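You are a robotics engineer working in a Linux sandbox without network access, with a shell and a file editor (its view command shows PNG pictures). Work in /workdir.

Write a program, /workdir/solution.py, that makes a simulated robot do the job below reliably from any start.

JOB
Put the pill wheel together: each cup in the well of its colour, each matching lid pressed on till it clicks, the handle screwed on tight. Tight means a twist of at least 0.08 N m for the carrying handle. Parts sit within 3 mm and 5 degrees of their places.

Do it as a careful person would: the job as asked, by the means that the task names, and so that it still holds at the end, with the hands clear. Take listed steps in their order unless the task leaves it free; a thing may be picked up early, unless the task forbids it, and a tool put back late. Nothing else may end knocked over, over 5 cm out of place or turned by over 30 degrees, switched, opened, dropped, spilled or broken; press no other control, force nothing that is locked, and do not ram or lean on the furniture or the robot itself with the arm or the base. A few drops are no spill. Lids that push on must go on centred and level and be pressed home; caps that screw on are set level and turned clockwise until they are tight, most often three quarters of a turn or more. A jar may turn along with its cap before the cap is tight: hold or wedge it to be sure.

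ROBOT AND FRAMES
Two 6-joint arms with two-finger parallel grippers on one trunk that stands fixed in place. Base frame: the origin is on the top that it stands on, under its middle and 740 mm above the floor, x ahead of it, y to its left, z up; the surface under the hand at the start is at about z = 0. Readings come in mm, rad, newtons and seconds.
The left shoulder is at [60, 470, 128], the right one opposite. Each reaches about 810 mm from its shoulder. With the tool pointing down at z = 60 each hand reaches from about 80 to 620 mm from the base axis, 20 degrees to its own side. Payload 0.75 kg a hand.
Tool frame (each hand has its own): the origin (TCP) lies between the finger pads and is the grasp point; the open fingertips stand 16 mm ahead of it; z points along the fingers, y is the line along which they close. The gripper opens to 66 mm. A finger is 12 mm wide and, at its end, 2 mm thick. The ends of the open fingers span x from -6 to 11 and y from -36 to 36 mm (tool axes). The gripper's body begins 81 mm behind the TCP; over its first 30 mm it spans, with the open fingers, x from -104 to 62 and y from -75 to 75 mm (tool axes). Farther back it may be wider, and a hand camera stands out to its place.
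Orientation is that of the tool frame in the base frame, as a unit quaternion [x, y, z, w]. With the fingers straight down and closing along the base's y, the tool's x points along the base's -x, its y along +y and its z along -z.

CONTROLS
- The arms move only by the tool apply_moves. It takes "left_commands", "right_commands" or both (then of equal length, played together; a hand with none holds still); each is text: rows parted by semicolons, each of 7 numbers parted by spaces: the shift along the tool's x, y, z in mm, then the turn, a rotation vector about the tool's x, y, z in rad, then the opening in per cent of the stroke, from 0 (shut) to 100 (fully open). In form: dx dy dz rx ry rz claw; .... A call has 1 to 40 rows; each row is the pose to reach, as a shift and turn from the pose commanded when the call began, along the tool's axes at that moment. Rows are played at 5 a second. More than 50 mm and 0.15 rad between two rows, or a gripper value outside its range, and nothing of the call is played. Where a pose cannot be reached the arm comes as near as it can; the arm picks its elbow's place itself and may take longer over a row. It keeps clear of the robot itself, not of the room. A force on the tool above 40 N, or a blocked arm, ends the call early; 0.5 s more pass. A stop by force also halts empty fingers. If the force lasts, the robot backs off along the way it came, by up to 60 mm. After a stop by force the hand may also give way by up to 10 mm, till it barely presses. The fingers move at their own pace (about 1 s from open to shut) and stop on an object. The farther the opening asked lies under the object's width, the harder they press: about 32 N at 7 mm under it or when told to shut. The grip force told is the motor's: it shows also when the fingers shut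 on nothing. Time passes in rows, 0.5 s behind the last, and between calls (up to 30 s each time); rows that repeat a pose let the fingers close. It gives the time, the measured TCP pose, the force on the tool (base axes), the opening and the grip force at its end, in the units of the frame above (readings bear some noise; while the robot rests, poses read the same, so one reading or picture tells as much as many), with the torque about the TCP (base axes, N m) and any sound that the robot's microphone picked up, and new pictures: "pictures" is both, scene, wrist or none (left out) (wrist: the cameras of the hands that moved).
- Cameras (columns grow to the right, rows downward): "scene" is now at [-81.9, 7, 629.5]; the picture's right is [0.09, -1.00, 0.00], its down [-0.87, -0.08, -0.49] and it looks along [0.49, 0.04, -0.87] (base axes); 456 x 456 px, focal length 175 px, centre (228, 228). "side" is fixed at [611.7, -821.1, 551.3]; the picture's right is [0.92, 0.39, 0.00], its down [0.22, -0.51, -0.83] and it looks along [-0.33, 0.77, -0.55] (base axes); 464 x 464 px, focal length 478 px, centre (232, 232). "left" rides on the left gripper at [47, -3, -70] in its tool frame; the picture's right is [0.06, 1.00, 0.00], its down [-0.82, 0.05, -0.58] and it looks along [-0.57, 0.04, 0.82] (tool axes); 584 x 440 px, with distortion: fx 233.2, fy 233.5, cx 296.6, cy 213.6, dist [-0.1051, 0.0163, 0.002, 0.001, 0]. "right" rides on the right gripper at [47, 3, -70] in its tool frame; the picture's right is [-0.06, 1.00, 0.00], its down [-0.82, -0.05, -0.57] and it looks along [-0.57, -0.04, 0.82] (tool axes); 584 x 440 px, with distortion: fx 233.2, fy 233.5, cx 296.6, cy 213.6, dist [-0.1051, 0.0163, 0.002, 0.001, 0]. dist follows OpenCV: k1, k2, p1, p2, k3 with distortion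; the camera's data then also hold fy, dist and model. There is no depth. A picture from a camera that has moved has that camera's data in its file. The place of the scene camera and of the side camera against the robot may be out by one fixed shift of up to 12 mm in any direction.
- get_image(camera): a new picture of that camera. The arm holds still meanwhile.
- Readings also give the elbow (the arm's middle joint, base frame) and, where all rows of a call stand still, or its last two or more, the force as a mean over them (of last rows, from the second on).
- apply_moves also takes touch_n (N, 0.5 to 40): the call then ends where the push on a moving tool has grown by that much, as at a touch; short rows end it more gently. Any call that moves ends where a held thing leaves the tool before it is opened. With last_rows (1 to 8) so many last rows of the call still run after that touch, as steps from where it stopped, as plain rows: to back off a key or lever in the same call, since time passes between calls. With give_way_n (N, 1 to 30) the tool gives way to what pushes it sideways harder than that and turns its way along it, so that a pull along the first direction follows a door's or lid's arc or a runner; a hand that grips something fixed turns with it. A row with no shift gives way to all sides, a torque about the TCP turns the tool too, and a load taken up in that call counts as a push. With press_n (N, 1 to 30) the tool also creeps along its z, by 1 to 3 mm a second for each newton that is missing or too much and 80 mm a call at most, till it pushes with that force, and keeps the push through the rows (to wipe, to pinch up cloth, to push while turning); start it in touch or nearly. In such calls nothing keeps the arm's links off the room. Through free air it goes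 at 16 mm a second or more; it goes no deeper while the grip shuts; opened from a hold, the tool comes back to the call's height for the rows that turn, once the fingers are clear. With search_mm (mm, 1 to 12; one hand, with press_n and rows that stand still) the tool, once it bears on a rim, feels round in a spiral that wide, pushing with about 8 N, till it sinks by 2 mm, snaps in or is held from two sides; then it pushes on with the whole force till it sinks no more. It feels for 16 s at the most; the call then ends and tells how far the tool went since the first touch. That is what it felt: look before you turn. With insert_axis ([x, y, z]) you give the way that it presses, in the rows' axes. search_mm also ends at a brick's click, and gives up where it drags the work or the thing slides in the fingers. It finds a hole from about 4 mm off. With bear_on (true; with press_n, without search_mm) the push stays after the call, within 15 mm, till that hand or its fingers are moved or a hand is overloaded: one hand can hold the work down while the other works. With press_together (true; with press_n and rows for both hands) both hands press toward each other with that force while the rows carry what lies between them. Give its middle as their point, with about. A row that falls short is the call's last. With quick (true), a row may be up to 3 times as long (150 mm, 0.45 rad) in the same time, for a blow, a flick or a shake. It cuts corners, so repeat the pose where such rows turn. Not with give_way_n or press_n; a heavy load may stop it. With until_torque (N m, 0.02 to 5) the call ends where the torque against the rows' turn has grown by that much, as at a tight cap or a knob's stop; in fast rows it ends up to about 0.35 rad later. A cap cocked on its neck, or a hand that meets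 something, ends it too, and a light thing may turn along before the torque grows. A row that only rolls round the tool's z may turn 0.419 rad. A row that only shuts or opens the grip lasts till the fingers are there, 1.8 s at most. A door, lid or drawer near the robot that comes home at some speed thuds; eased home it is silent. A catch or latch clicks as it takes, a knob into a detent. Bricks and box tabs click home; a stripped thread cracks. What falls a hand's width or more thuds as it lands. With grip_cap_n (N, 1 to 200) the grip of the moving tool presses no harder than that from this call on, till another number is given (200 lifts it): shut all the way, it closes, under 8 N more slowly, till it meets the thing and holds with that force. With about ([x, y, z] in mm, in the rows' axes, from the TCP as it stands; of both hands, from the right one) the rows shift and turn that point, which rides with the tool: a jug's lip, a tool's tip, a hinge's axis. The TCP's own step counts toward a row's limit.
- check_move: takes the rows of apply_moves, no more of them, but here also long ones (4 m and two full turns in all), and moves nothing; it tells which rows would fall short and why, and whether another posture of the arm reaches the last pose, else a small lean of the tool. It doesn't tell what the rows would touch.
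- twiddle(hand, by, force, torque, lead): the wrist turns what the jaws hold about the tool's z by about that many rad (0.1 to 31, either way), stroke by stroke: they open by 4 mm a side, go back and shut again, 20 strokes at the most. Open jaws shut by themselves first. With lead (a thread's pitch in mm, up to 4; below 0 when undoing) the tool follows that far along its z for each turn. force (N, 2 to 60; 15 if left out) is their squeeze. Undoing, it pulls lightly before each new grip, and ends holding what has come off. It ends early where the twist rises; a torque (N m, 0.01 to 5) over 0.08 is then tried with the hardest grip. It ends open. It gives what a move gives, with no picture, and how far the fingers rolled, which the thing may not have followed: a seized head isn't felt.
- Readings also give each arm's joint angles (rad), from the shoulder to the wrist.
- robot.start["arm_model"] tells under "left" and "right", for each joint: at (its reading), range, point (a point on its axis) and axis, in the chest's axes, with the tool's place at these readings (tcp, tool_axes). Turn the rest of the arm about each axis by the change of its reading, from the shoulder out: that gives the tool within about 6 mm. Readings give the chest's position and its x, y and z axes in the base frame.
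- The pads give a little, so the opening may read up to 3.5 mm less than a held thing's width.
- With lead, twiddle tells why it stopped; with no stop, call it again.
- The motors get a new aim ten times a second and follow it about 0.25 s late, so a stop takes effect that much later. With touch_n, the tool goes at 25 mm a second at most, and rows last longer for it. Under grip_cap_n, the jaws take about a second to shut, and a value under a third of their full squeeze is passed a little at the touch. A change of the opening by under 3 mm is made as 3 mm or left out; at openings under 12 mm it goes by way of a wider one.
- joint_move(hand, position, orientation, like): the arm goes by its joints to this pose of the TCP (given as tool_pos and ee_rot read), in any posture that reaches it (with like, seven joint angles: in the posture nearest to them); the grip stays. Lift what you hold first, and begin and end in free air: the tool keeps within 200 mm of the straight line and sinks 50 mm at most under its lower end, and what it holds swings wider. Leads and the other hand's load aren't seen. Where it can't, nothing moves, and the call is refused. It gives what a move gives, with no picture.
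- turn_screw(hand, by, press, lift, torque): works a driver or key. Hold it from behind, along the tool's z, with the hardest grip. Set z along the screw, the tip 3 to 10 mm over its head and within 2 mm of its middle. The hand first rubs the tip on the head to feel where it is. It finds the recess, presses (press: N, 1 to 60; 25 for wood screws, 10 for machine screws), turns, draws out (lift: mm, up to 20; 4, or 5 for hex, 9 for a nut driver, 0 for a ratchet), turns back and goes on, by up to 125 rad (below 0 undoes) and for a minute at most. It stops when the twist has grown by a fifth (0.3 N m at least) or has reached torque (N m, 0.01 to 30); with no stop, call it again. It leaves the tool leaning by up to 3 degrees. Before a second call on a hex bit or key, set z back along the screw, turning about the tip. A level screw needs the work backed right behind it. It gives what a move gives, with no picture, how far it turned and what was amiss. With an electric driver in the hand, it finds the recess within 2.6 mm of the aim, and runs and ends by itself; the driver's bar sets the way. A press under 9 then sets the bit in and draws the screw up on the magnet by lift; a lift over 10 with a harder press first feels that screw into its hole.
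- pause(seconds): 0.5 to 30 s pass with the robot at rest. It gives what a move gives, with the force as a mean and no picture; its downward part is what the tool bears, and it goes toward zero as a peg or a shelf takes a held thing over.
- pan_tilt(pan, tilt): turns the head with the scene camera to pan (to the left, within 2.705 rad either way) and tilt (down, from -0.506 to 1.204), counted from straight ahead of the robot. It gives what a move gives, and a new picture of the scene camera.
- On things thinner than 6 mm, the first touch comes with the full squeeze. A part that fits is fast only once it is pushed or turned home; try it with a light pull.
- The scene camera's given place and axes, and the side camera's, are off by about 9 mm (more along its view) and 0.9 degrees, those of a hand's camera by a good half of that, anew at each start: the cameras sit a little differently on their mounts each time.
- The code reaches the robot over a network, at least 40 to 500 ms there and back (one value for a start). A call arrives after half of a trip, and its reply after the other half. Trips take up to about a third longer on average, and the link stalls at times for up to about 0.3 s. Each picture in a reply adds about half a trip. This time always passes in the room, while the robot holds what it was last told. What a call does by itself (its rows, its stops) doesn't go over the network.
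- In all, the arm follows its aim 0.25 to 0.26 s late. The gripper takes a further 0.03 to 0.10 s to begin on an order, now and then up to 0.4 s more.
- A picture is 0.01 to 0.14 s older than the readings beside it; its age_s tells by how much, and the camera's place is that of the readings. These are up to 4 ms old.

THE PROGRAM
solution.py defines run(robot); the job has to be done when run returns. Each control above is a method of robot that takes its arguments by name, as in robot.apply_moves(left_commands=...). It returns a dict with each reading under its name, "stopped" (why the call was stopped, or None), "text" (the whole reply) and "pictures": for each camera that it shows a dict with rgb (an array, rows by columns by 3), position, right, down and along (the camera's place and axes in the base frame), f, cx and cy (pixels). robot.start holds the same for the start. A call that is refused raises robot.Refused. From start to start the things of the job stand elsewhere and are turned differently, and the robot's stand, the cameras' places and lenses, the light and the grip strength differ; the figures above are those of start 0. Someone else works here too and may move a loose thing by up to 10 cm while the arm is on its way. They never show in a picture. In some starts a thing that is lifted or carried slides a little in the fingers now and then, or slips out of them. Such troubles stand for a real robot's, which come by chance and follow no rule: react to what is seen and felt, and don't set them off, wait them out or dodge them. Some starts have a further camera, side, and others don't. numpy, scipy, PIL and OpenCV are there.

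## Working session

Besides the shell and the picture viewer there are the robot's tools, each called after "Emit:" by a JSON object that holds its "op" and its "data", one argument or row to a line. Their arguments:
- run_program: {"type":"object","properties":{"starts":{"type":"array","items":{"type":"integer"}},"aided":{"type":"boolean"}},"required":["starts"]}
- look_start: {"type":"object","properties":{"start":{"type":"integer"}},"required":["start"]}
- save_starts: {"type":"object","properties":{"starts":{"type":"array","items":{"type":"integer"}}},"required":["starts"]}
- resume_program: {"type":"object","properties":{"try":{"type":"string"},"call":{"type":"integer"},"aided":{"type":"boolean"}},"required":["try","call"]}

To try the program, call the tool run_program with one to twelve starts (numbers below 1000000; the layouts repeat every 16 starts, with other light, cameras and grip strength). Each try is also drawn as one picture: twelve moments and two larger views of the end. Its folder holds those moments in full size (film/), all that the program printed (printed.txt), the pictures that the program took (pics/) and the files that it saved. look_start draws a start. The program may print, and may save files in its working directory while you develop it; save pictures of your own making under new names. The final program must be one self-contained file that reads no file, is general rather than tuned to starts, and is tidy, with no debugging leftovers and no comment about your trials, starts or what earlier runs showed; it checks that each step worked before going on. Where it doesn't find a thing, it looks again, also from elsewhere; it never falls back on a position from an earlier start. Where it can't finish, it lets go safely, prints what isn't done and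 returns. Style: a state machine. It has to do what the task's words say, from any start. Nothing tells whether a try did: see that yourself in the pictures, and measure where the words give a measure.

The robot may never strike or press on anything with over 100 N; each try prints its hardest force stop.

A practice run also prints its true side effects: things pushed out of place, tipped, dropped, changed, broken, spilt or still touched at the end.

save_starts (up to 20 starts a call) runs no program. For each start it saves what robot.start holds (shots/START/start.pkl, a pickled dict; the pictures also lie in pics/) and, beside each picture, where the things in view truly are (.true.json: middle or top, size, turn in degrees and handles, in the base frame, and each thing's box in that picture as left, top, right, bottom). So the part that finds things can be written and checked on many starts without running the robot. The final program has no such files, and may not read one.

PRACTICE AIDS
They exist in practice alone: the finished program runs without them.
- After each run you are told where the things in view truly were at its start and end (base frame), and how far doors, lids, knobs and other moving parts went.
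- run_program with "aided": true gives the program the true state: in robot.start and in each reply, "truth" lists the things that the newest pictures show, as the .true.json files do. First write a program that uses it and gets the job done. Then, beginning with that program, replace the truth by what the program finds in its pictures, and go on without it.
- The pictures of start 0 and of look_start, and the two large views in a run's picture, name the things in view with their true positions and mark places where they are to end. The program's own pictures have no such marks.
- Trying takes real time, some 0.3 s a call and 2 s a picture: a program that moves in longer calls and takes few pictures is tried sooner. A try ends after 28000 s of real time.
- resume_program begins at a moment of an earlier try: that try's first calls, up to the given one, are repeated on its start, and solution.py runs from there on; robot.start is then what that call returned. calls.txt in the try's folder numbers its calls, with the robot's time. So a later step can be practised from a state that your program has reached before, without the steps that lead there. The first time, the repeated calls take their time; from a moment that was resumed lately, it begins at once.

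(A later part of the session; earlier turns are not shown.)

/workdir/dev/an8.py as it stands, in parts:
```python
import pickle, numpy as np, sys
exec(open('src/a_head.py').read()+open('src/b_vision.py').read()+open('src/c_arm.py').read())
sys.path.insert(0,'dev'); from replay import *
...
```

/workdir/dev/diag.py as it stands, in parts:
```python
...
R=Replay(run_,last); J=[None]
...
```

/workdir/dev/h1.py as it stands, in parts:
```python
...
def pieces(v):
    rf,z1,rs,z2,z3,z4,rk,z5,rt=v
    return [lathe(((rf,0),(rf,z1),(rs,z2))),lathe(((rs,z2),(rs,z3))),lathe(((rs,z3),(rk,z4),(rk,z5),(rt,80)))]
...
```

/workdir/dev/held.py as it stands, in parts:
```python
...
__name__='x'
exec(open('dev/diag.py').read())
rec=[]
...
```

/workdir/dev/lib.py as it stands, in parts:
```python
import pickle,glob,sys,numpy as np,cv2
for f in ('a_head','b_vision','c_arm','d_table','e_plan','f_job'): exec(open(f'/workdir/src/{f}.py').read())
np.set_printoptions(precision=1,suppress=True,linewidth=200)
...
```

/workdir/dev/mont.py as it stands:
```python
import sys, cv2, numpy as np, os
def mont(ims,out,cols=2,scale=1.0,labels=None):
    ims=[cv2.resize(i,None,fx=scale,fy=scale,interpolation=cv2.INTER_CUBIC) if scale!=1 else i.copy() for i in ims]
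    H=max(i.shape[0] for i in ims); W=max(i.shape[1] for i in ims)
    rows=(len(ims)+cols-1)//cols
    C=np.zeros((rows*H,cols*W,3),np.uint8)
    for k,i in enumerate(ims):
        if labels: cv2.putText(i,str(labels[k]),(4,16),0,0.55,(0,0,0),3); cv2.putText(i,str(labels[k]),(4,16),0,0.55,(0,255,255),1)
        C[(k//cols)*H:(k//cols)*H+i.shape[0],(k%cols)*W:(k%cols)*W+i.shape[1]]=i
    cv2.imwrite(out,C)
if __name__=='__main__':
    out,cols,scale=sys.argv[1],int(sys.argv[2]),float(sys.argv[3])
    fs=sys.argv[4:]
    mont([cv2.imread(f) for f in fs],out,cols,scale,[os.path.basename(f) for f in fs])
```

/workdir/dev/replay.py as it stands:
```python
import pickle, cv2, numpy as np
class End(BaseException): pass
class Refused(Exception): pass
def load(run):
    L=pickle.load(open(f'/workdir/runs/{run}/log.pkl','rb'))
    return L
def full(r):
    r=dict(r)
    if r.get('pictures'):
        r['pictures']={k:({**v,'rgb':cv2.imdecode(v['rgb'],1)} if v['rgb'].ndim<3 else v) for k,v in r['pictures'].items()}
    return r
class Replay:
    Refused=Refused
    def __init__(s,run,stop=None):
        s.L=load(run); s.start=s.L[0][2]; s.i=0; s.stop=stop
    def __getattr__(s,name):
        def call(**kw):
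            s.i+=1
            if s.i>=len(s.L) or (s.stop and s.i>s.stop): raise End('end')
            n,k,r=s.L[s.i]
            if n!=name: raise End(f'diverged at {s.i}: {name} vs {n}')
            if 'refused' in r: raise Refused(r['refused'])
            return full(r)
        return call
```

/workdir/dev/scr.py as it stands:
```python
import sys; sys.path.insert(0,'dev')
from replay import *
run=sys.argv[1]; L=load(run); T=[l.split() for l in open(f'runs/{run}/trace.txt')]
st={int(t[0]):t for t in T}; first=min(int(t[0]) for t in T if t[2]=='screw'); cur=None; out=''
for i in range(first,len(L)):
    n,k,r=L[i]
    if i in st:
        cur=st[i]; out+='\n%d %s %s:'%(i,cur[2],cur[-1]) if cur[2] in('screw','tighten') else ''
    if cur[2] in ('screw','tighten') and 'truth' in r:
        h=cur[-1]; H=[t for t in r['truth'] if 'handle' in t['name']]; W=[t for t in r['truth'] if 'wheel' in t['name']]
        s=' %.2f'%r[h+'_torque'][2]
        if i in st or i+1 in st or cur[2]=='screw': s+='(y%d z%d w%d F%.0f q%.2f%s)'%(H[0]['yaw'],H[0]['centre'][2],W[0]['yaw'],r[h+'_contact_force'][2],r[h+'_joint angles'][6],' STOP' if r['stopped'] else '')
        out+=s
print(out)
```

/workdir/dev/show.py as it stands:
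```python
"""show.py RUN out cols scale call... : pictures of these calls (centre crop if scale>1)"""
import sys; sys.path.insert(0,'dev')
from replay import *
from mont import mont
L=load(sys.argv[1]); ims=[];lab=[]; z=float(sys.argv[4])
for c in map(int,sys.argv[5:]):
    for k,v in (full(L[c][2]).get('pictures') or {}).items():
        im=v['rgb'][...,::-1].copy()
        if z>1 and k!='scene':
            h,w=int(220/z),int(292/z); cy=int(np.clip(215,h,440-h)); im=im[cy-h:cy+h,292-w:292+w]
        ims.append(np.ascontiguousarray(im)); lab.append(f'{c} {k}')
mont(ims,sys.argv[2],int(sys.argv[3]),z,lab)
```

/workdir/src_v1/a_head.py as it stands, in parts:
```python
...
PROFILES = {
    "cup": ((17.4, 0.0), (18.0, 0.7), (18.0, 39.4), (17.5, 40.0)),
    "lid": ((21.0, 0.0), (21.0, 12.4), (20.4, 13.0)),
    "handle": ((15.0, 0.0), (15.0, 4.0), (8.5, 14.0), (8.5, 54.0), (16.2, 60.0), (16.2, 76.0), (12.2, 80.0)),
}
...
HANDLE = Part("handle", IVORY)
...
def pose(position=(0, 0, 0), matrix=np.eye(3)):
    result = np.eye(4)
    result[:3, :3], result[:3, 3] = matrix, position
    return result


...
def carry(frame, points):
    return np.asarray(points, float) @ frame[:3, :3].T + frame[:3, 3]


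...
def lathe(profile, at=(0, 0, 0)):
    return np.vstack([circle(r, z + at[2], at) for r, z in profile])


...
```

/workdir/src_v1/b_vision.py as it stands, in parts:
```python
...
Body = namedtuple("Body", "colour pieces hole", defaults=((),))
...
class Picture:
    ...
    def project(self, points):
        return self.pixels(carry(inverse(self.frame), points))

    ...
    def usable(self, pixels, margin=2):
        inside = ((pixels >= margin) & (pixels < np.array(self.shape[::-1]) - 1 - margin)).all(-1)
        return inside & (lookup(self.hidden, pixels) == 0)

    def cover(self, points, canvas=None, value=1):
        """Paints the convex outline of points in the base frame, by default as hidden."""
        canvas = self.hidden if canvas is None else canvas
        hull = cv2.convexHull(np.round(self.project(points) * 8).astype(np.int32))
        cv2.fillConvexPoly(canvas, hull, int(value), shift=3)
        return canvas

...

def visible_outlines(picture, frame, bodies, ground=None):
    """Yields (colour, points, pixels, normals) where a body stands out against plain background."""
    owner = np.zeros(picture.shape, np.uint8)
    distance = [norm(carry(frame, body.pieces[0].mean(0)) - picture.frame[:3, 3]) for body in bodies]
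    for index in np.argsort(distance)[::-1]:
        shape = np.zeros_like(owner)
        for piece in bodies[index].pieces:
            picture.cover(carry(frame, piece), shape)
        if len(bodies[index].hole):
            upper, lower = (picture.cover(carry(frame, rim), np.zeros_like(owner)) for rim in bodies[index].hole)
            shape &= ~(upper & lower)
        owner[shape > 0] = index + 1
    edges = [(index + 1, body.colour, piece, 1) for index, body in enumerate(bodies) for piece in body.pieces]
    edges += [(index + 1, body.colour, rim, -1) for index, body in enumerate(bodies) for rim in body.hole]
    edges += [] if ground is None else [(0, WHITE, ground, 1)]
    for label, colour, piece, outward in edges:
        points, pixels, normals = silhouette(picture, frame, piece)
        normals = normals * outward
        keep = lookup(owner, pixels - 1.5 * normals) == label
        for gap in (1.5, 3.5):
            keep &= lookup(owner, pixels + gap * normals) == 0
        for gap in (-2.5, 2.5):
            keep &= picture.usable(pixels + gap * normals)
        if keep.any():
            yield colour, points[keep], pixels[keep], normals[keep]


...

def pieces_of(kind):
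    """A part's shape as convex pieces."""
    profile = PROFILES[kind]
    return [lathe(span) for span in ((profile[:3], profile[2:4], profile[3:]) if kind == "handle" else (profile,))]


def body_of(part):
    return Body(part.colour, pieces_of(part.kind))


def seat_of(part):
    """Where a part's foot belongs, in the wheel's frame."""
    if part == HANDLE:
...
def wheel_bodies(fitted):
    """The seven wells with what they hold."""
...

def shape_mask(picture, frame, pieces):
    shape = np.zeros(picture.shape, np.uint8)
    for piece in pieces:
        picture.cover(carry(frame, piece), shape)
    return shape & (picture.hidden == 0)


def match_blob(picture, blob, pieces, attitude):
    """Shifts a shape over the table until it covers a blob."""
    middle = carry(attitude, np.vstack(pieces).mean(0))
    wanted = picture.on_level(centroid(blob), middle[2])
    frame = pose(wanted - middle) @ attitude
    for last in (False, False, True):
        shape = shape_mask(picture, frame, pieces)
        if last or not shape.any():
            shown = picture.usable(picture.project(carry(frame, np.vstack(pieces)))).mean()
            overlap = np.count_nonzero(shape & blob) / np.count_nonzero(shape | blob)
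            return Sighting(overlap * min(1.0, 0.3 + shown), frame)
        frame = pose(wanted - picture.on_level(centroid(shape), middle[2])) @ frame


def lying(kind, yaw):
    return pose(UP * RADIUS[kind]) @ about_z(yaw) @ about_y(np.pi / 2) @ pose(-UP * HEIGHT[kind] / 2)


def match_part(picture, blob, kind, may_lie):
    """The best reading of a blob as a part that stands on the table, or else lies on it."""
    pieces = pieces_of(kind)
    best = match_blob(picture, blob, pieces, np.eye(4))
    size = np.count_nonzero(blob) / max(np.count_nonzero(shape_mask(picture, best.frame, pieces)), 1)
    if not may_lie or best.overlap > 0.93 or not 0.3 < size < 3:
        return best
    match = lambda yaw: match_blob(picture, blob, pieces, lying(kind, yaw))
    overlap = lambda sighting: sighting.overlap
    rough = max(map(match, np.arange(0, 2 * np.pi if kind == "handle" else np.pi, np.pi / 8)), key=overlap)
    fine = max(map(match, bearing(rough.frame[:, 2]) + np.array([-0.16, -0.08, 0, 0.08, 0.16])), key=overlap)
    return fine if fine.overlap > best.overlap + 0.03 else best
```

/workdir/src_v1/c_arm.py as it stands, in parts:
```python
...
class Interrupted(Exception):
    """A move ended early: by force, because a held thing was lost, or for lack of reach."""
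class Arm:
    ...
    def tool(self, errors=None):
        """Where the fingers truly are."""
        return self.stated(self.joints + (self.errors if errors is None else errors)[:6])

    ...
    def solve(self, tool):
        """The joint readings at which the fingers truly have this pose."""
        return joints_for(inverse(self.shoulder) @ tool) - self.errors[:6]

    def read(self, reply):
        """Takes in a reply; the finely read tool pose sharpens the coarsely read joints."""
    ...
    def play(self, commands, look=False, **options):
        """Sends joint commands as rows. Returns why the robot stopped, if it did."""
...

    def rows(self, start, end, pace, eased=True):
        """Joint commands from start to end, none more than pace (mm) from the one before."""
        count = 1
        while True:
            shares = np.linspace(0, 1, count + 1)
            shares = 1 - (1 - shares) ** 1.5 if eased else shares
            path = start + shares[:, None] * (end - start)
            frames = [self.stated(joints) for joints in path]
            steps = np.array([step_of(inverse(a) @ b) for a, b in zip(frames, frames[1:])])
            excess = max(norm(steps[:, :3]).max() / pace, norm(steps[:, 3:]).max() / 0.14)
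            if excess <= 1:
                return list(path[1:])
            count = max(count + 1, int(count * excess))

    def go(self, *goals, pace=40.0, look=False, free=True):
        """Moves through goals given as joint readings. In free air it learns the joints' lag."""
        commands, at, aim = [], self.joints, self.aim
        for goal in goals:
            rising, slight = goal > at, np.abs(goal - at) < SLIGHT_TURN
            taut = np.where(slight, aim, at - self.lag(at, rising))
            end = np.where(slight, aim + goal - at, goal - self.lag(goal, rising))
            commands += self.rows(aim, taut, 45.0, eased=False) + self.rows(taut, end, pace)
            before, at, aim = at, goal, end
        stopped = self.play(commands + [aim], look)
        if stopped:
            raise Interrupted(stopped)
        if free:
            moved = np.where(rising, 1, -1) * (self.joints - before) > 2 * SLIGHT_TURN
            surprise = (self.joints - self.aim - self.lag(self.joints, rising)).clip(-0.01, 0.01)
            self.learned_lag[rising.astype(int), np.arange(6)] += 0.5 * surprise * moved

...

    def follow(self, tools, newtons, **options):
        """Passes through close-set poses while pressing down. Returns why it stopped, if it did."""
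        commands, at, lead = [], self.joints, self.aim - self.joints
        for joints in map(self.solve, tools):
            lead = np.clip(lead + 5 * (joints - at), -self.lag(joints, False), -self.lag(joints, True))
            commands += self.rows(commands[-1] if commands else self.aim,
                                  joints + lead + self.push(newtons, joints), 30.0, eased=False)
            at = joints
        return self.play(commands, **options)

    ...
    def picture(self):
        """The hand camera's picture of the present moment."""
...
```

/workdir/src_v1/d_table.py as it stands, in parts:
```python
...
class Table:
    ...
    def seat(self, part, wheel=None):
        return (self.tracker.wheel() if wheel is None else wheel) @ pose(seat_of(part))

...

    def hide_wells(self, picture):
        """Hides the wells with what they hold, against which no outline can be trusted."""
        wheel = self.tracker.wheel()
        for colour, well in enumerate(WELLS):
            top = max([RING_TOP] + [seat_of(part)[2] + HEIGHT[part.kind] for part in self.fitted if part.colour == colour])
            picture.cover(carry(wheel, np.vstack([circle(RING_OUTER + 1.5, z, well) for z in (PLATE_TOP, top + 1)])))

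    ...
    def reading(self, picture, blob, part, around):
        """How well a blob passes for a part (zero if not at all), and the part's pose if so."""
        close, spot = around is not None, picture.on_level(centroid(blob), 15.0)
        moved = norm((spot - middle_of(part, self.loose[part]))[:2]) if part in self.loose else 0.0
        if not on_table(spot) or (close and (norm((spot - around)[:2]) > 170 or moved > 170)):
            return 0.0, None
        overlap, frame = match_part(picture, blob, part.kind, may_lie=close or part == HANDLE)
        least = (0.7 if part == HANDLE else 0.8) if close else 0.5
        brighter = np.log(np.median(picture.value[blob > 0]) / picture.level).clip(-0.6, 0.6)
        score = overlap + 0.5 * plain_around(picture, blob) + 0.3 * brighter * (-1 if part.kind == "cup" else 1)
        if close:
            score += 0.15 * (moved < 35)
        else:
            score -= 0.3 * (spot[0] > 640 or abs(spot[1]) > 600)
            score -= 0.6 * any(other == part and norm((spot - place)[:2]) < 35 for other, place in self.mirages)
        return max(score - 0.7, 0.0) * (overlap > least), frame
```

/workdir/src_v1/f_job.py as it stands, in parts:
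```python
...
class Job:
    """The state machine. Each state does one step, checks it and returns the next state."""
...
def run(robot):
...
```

```bash
cd /workdir && python3 dev/scr.py 017_start1 | cut -c1-330; python3 dev/scr.py 017_start5 | cut -c1-330
```

```text
343 screw right: -0.02(y134 z52 w-5 F4 q1.33 STOP)
344 tighten right: 0.01(y134 z52 w-5 F8 q1.33) 0.03 0.03 0.03 0.03 0.03 0.03 0.01 0.04 0.07 0.00 0.04 0.02 0.04 0.05 0.03 -0.04 0.00 0.02 0.03 0.06 0.04 0.05 0.07 0.00 0.02 0.03 0.00 0.05 0.00(y101 z52 w-5 F9 q1.91)
383 screw right: -0.03(y50 z52 w-5 F2 q-1.86 STOP)
384 tighten right: 0.01(y50 z52 w-5 F11 q-1.87) 0.05 0.05 0.06 0.05 0.05 0.03 0.03 0.06 0.05 0.07 0.02 0.01 0.03 0.04 0.05 0.05 0.07 -0.01 0.04 0.02 0.04 0.03 0.04 0.04 0.05 0.05 0.06 0.05 0.03(y15 z52 w-5 F4 q-1.29)
422 screw right: -0.05(y-70 z52 w-5 F4 q-1.27 STOP)
423 tighten right: 0.05(y-70 z52 w-5 F10 q-1.28) 0.05 0.05 0.01 -0.01 0.03 0.02 0.00 0.05 0.05 0.04 0.05 0.01 0.03 0.06 0.02 0.04 0.03 0.06 0.05 0.06 0.03 0.03 0.06 0.04 0.04 0.04 0.05 0.07 0.01(y-104 z51 w-5 F13 q-0.70)
461 screw right: -0.05(y-180 z51 w-5 F6 q-1.44 STOP)
462 tighten right: 0.01(y-180 z51 w-5 F9 q-1.44) 0.02 0.06 0.06 0.05 0.01 0.06 0.02 0.06 0.04 0.06 0.06 0.04 0.04 0.03 0.02 0.06 0.04 0.07 0.05 0.04 0.03 0.03 0.02 0.03 0.04 0.06 0.05 0.06 0.01(y145 z51 w-5 F3 q-0.86)
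500 screw right: -0.02(y93 z51 w-5 F6 q-1.85 STOP)
501 tighten right: 0.00(y93 z51 w-5 F9 q-1.85) 0.05 0.03 0.06 0.05 0.05 0.01 0.05 0.06 0.05 0.02 0.06 0.03 0.05 0.02 0.00 0.04 0.04 0.03 0.00 0.03 0.06 0.05 0.05 0.06 0.03 0.06 0.04 0.03 0.05(y61 z51 w-5 F3 q-1.28)
539 screw right: -0.03(y-93 z50 w-5 F1 q-0.07 STOP)
540 tighten right: -0.01(y-92 z50 w-5 F5 q-0.07) 0.01 0.01 0.05 0.02 0.04 0.05 0.04 0.04 0.04 0.02 0.05 0.02 0.01 0.06 0.02 0.02 0.00 0.03 0.04 0.03 0.05 0.07 0.07 0.00 0.03 0.01 0.03 0.03 0.03(y-125 z50 w-5 F4 q0.51)
578 screw right: -0.05(y157 z50 w-5 F5 q-1.41 STOP)
579 tighten right: 0.00(y158 z50 w-5 F7 q-1.41) 0.04 0.04 0.06 0.06 0.05 0.04 0.08 0.05 0.02 0.03 0.01 0.01 0.03 0.04 0.00 0.01 0.06 0.06 -0.04 0.06 -0.02 0.01 0.05 0.03 -0.02 0.00 -0.03 0.04 0.04(y124 z50 w-5 F9 q-0.83)
617 screw right: -0.05(y48 z49 w-5 F3 q-1.42 STOP)
618 tighten right: -0.01(y48 z49 w-5 F7 q-1.42) 0.02 -0.01 0.07 0.04 0.00 0.04 0.04 0.06 -0.01 0.05 0.03 -0.02 0.01 0.02 0.00 0.02 0.02 0.03 0.01 -0.01 0.04 0.04 0.01 0.04 -0.03 0.00 0.04 0.05 -0.01(y16 z49 w-5 F10 q-0.85)
656 screw right: -0.10(y-35 z49 w-5 F7 q-1.87 STOP)
657 tighten right: -0.04(y-35 z49 w-5 F10 q-1.88) 0.07 0.12 0.15 0.10 0.15 0.15 0.12 0.16 0.17 0.14 0.16 0.21 0.17 0.18 0.18 0.15 0.46 -0.07 0.00 0.01(y-52 z49 w-5 F-2 q-1.58)

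339 screw left: 0.05(y-23 z52 w-90 F-6 q-0.36) 0.02(y-165 z52 w-91 F7 q-2.84)
349 screw left: -0.06(y155 z52 w-91 F5 q2.07 STOP)
350 tighten left: 0.00(y155 z52 w-91 F10 q2.07) 0.04 0.06 0.01 0.02 0.05 0.00 0.03 -0.01 0.04 0.03 0.02 0.01 0.02 0.01 -0.01 0.02 0.04 0.01 0.00 0.05 0.05 0.00 0.03 0.00 0.03 0.04 -0.03 0.03 -0.02(y122 z51 w-91 F8 q1.49)
388 screw left: -0.07(y55 z51 w-91 F4 q1.60 STOP)
389 tighten left: -0.04(y55 z51 w-91 F9 q1.60) 0.02 0.02 0.05 0.04 0.02 0.01 0.01 0.05 0.01 -0.01 -0.01 0.03 0.03 0.03 0.01 0.01 0.00 0.01 -0.02 -0.01 0.01 0.01 0.02 0.01 0.05 0.02 0.05 0.01 0.03(y22 z51 w-91 F9 q1.03)
427 screw left: -0.06(y-88 z51 w-91 F5 q0.85 STOP)
428 tighten left: -0.09(y-88 z51 w-91 F9 q0.85) 0.02 0.07 0.02 0.01 0.03 0.02 0.07 0.03 -0.01 0.04 0.02 0.00 -0.01 0.03 0.03 0.04 0.00 0.01 0.06 0.04 0.04 0.03 0.04 0.03 0.02 0.02 0.00 0.06 0.01(y-121 z51 w-91 F10 q0.28)
466 screw left: -0.03(y-174 z50 w-91 F6 q1.84 STOP)
467 tighten left: -0.04(y-174 z50 w-91 F10 q1.84) 0.05 0.01 0.05 -0.01 0.02 0.04 0.05 0.03 0.01 0.02 0.04 0.04 0.02 0.03 0.00 0.02 0.00 0.02 0.02 0.05 0.06 0.07 0.03 0.03 -0.02 0.04 0.00 -0.01 0.00(y153 z50 w-91 F10 q1.26)
505 screw left: 0.01(y-31 z50 w-91 F2 q-0.42) 0.02(y-169 z49 w-91 F2 q-2.83)
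515 screw left: -0.05(y178 z49 w-91 F7 q2.53 STOP)
516 tighten left: -0.05(y179 z49 w-91 F10 q2.53) 0.03 0.08 0.10 0.10 0.12 0.13 0.12 0.13 0.12 0.10 0.16 0.17 0.17 0.15 0.14 0.18 0.13 0.20 0.16 0.28 -0.06 -0.01 0.02(y160 z49 w-91 F-3 q2.19)
```

```bash
cd /workdir && python3 - <<'EOF'
import re
def sub(path, old, new, count=1):
    s=open(path).read(); assert s.count(old)>=1, (path, old); open(path,'w').write(s.replace(old,new,count))

# ---- vision: one mask function
sub('src/b_vision.py','''def visible_outlines(picture, frame, bodies, ground=None):''','''def body_mask(picture, frame, body):
    shape = np.zeros(picture.shape, np.uint8)
    for piece in body.pieces:
        picture.cover(carry(frame, piece), shape)
    if len(body.hole):
        upper, lower = (picture.cover(carry(frame, rim), np.zeros_like(shape)) for rim in body.hole)
        shape &= ~(upper & lower)
    return shape


def visible_outlines(picture, frame, bodies, ground=None):''')
sub('src/b_vision.py','''        shape = np.zeros_like(owner)
        for piece in bodies[index].pieces:
            picture.cover(carry(frame, piece), shape)
        if len(bodies[index].hole):
            upper, lower = (picture.cover(carry(frame, rim), np.zeros_like(owner)) for rim in bodies[index].hole)
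            shape &= ~(upper & lower)
        owner[shape > 0] = index + 1
''','''        owner[body_mask(picture, frame, bodies[index]) > 0] = index + 1
''')
sub('src/b_vision.py','''def shape_mask(picture, frame, pieces):
    shape = np.zeros(picture.shape, np.uint8)
    for piece in pieces:
        picture.cover(carry(frame, piece), shape)
    return shape & (picture.hidden == 0)


def match_blob(picture, blob, pieces, attitude):
    """Shifts a shape over the table until it covers a blob."""
    middle = carry(attitude, np.vstack(pieces).mean(0))
''','''def match_blob(picture, blob, body, attitude):
    """Shifts a body over the table until it covers a blob."""
    corners = np.vstack(body.pieces)
    middle = carry(attitude, corners.mean(0))
''')
sub('src/b_vision.py','''        shape = shape_mask(picture, frame, pieces)
        if last or not shape.any():
            shown = picture.usable(picture.project(carry(frame, np.vstack(pieces)))).mean()
''','''        shape = body_mask(picture, frame, body) & (picture.hidden == 0)
        if last or not shape.any():
            shown = picture.usable(picture.project(carry(frame, corners))).mean()
''')
sub('src/b_vision.py','''def match_part(picture, blob, kind, may_lie):''','''def match_part(picture, blob, part, may_lie):''')
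sub('src/b_vision.py','''    pieces = pieces_of(kind)
    best = match_blob(picture, blob, pieces, np.eye(4))
    size = np.count_nonzero(blob) / max(np.count_nonzero(shape_mask(picture, best.frame, pieces)), 1)
''','''    body, kind = body_of(part), part.kind
    best = match_blob(picture, blob, body, np.eye(4))
    shape = body_mask(picture, best.frame, body) & (picture.hidden == 0)
    size = np.count_nonzero(blob) / max(np.count_nonzero(shape), 1)
''')
sub('src/b_vision.py','match_blob(picture, blob, pieces, lying(kind, yaw))','match_blob(picture, blob, body, lying(kind, yaw))')
sub('src/b_vision.py','''def pieces_of(kind):
    """A part's shape as convex pieces."""
    profile = PROFILES[kind]
    return [lathe(span) for span in ((profile[:3], profile[2:4], profile[3:]) if kind == "handle" else (profile,))]


def body_of(part):
    return Body(part.colour, pieces_of(part.kind))
''','''def body_of(part):
    """A part's colour and its shape as convex pieces."""
    profile = PROFILES[part.kind]
    spans = (profile[:3], profile[2:4], profile[3:]) if part == HANDLE else (profile,)
    return Body(part.colour, [lathe(span) for span in spans])
''')

# ---- arm
sub('src/c_arm.py','''    def rows(self, start, end, pace, eased=True):''','''    def drive(self, commands, look=False):
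        """Sends joint commands that have to be played to their end."""
        stopped = self.play(commands, look)
        if stopped:
            raise Interrupted(stopped)

    def rows(self, start, end, pace, eased=True):''')
sub('src/c_arm.py','''        stopped = self.play(commands + [aim], look)
        if stopped:
            raise Interrupted(stopped)
''','''        self.drive(commands + [aim], look)
''')
sub('src/c_arm.py','+= 0.5 * surprise * moved','+= 0.25 * surprise * moved')
sub('src/c_arm.py','''    def follow(self, tools, newtons, **options):''','''    def creep(self, shift):
        """Moves the command on by a small shift, whether or not the tool has kept up."""
        change = self.solve(pose(shift) @ self.tool()) - self.joints
        self.drive(self.rows(self.aim, self.aim + change, 1.5, eased=False))

    def rock(self):
        """Circles the fingers a little, from the wrist alone so that the push stays as it is."""
        swings = [[0, 0, 0, 0.03 * np.cos(a), 0.015 * np.sin(a), 0] for a in np.arange(12) * np.pi / 4]
        self.drive([*(self.aim + swings), self.aim])

    def follow(self, tools, newtons, **options):''')

# ---- table
sub('src/d_table.py','match_part(picture, blob, part.kind, may_lie','match_part(picture, blob, part, may_lie')
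sub('src/d_table.py','''    def hide_wells(self, picture):
        """Hides the wells with what they hold, against which no outline can be trusted."""
        wheel = self.tracker.wheel()
''','''    def shows(self, picture, wheel, part):
        """How much of what only this part would cover in the wheel has its colour; NaN if unseen."""
        others = np.max([body_mask(picture, wheel, body) for body in wheel_bodies(self.fitted - {part})], axis=0)
        own = body_mask(picture, self.seat(part, wheel), body_of(part))
        telling = cv2.erode(own & ~others & (picture.hidden == 0), np.ones((3, 3), np.uint8)) > 0
        return np.mean(picture.classes[telling] == part.colour) if telling.sum() > 25 else np.nan

    def hide_wells(self, picture, wheel=None):
        """Hides the wells with what they hold, against which no outline can be trusted."""
        wheel = self.tracker.wheel() if wheel is None else wheel
''')
EOF
cat > dev/t7.py <<'EOF'
"""t7.py RUN: `shows` on logged pictures, for parts that are there and parts that aren't"""
import sys
sys.argv+=['99999','99999']
__name__='x'
exec(open('dev/diag.py').read())
new={}
for f in ('a_head','b_vision','c_arm','d_table'): exec(open(f'src/{f}.py').read(),new)
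res={}
_s=Job.sight_wheel
def sw(self,arm,p):
    w=_s(self,arm,p)
    if w is not None and not self.held:
        T=new['Table'](self.tracker); F={new['Part'](*x) for x in self.table.fitted}
        for c in range(7):
            cup,lid=new['Part']('cup',c),new['Part']('lid',c)
            for part,there in ([(cup,False)] if cup not in F else [(cup,True),(lid,False)] if lid not in F else [(lid,True)]):
                T.fitted=F|{part}
                res.setdefault((part.kind,there),[]).append((T.shows(p,w,part),R.i,c))
    return w
Job.sight_wheel=sw
try: run(R)
except BaseException as e: print(repr(e))
for k,v in sorted(res.items()):
    a=np.array([x[0] for x in v]); ok=a[~np.isnan(a)]
    worst=sorted([x for x in v if x[0]==x[0]],reverse=not k[1])[:4]
    print(run_,k,len(a),'nan',np.isnan(a).sum(),'median %.2f'%np.median(ok),'worst',['%.2f@%d/%d'%x for x in worst])
EOF
for r in 1 2 3 4 5 6; do echo 017_start$r; done | xargs -P2 -I{} sh -c 'python3 dev/t7.py {} > /tmp/t7_{}.txt 2>&1'; cat /tmp/t7_017*.txt | cut -c1-200
```

```text
The pill wheel is put together.
017_start1 ('cup', False) 63 nan 11 median 0.00 worst ['0.02@8/2', '0.02@9/1', '0.02@4/2', '0.02@10/1']
017_start1 ('cup', True) 49 nan 4 median 0.99 worst ['0.85@121/5', '0.85@105/3', '0.86@72/2', '0.91@293/6']
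017_start1 ('lid', False) 49 nan 4 median 0.00 worst ['0.01@105/2', '0.00@182/2', '0.00@105/1', '0.00@161/2']
017_start1 ('lid', True) 84 nan 0 median 1.00 worst ['0.12@251/2', '0.27@271/2', '0.92@314/0', '0.93@418/5']
Not done: orange lid
017_start2 ('cup', False) 63 nan 5 median 0.00 worst ['0.45@6/2', '0.07@5/2', '0.03@6/1', '0.02@29/1']
017_start2 ('cup', True) 52 nan 11 median 0.98 worst ['0.74@169/5', '0.84@213/5', '0.85@153/3', '0.86@120/1']
017_start2 ('lid', False) 52 nan 10 median 0.00 worst ['1.00@443/1', '1.00@433/1', '1.00@423/1', '1.00@322/1']
017_start2 ('lid', True) 39 nan 1 median 1.00 worst ['0.90@386/6', '0.94@433/6', '0.95@423/6', '0.96@386/4']
The pill wheel is put together.
017_start3 ('cup', False) 63 nan 11 median 0.00 worst ['0.05@10/2', '0.05@5/1', '0.05@6/3', '0.04@47/2']
017_start3 ('cup', True) 49 nan 7 median 0.99 worst ['0.88@63/1', '0.93@63/2', '0.93@106/3', '0.94@47/1']
017_start3 ('lid', False) 49 nan 7 median 0.00 worst ['0.12@88/1', '0.06@106/1', '0.04@63/2', '0.01@63/1']
017_start3 ('lid', True) 56 nan 2 median 1.00 worst ['0.97@259/2', '0.98@474/6', '0.98@360/3', '0.98@259/0']
The pill wheel is put together.
017_start4 ('cup', False) 63 nan 8 median 0.00 worst ['0.18@10/0', '0.08@5/2', '0.03@9/2', '0.03@68/1']
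017_start4 ('cup', True) 49 nan 5 median 0.99 worst ['0.90@135/3', '0.93@212/6', '0.94@90/1', '0.95@291/6']
017_start4 ('lid', False) 49 nan 6 median 0.00 worst ['0.02@238/1', '0.02@212/1', '0.02@291/2', '0.01@212/2']
017_start4 ('lid', True) 84 nan 2 median 1.00 worst ['0.95@623/5', '0.96@740/6', '0.96@496/5', '0.96@506/5']
The pill wheel is put together.
017_start5 ('cup', False) 63 nan 2 median 0.00 worst ['0.09@4/2', '0.04@6/2', '0.03@9/4', '0.03@5/2']
017_start5 ('cup', True) 49 nan 4 median 0.99 worst ['0.63@110/5', '0.80@93/4', '0.86@61/1', '0.87@77/3']
017_start5 ('lid', False) 49 nan 6 median 0.00 worst ['0.20@77/1', '0.03@126/0', '0.03@61/1', '0.01@45/0']
017_start5 ('lid', True) 70 nan 1 median 1.00 worst ['0.95@200/0', '0.97@286/0', '0.97@345/6', '0.97@240/3']
The pill wheel is put together.
017_start6 ('cup', False) 63 nan 9 median 0.00 worst ['0.04@9/2', '0.03@8/2', '0.03@5/2', '0.02@10/1']
017_start6 ('cup', True) 49 nan 8 median 0.99 worst ['0.81@131/6', '0.84@79/3', '0.84@113/5', '0.87@45/1']
017_start6 ('lid', False) 49 nan 8 median 0.00 worst ['0.01@61/2', '0.01@79/2', '0.00@61/1', '0.00@45/1']
017_start6 ('lid', True) 49 nan 2 median 1.00 worst ['0.91@290/3', '0.94@336/0', '0.95@317/3', '0.97@379/6']
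```

```bash
cd /workdir && python3 dev/show.py 017_start1 dev/a.png 2 1 251 271 && python3 dev/show.py 017_start2 dev/b.png 2 1 6 322
```

```text
(no output)
```

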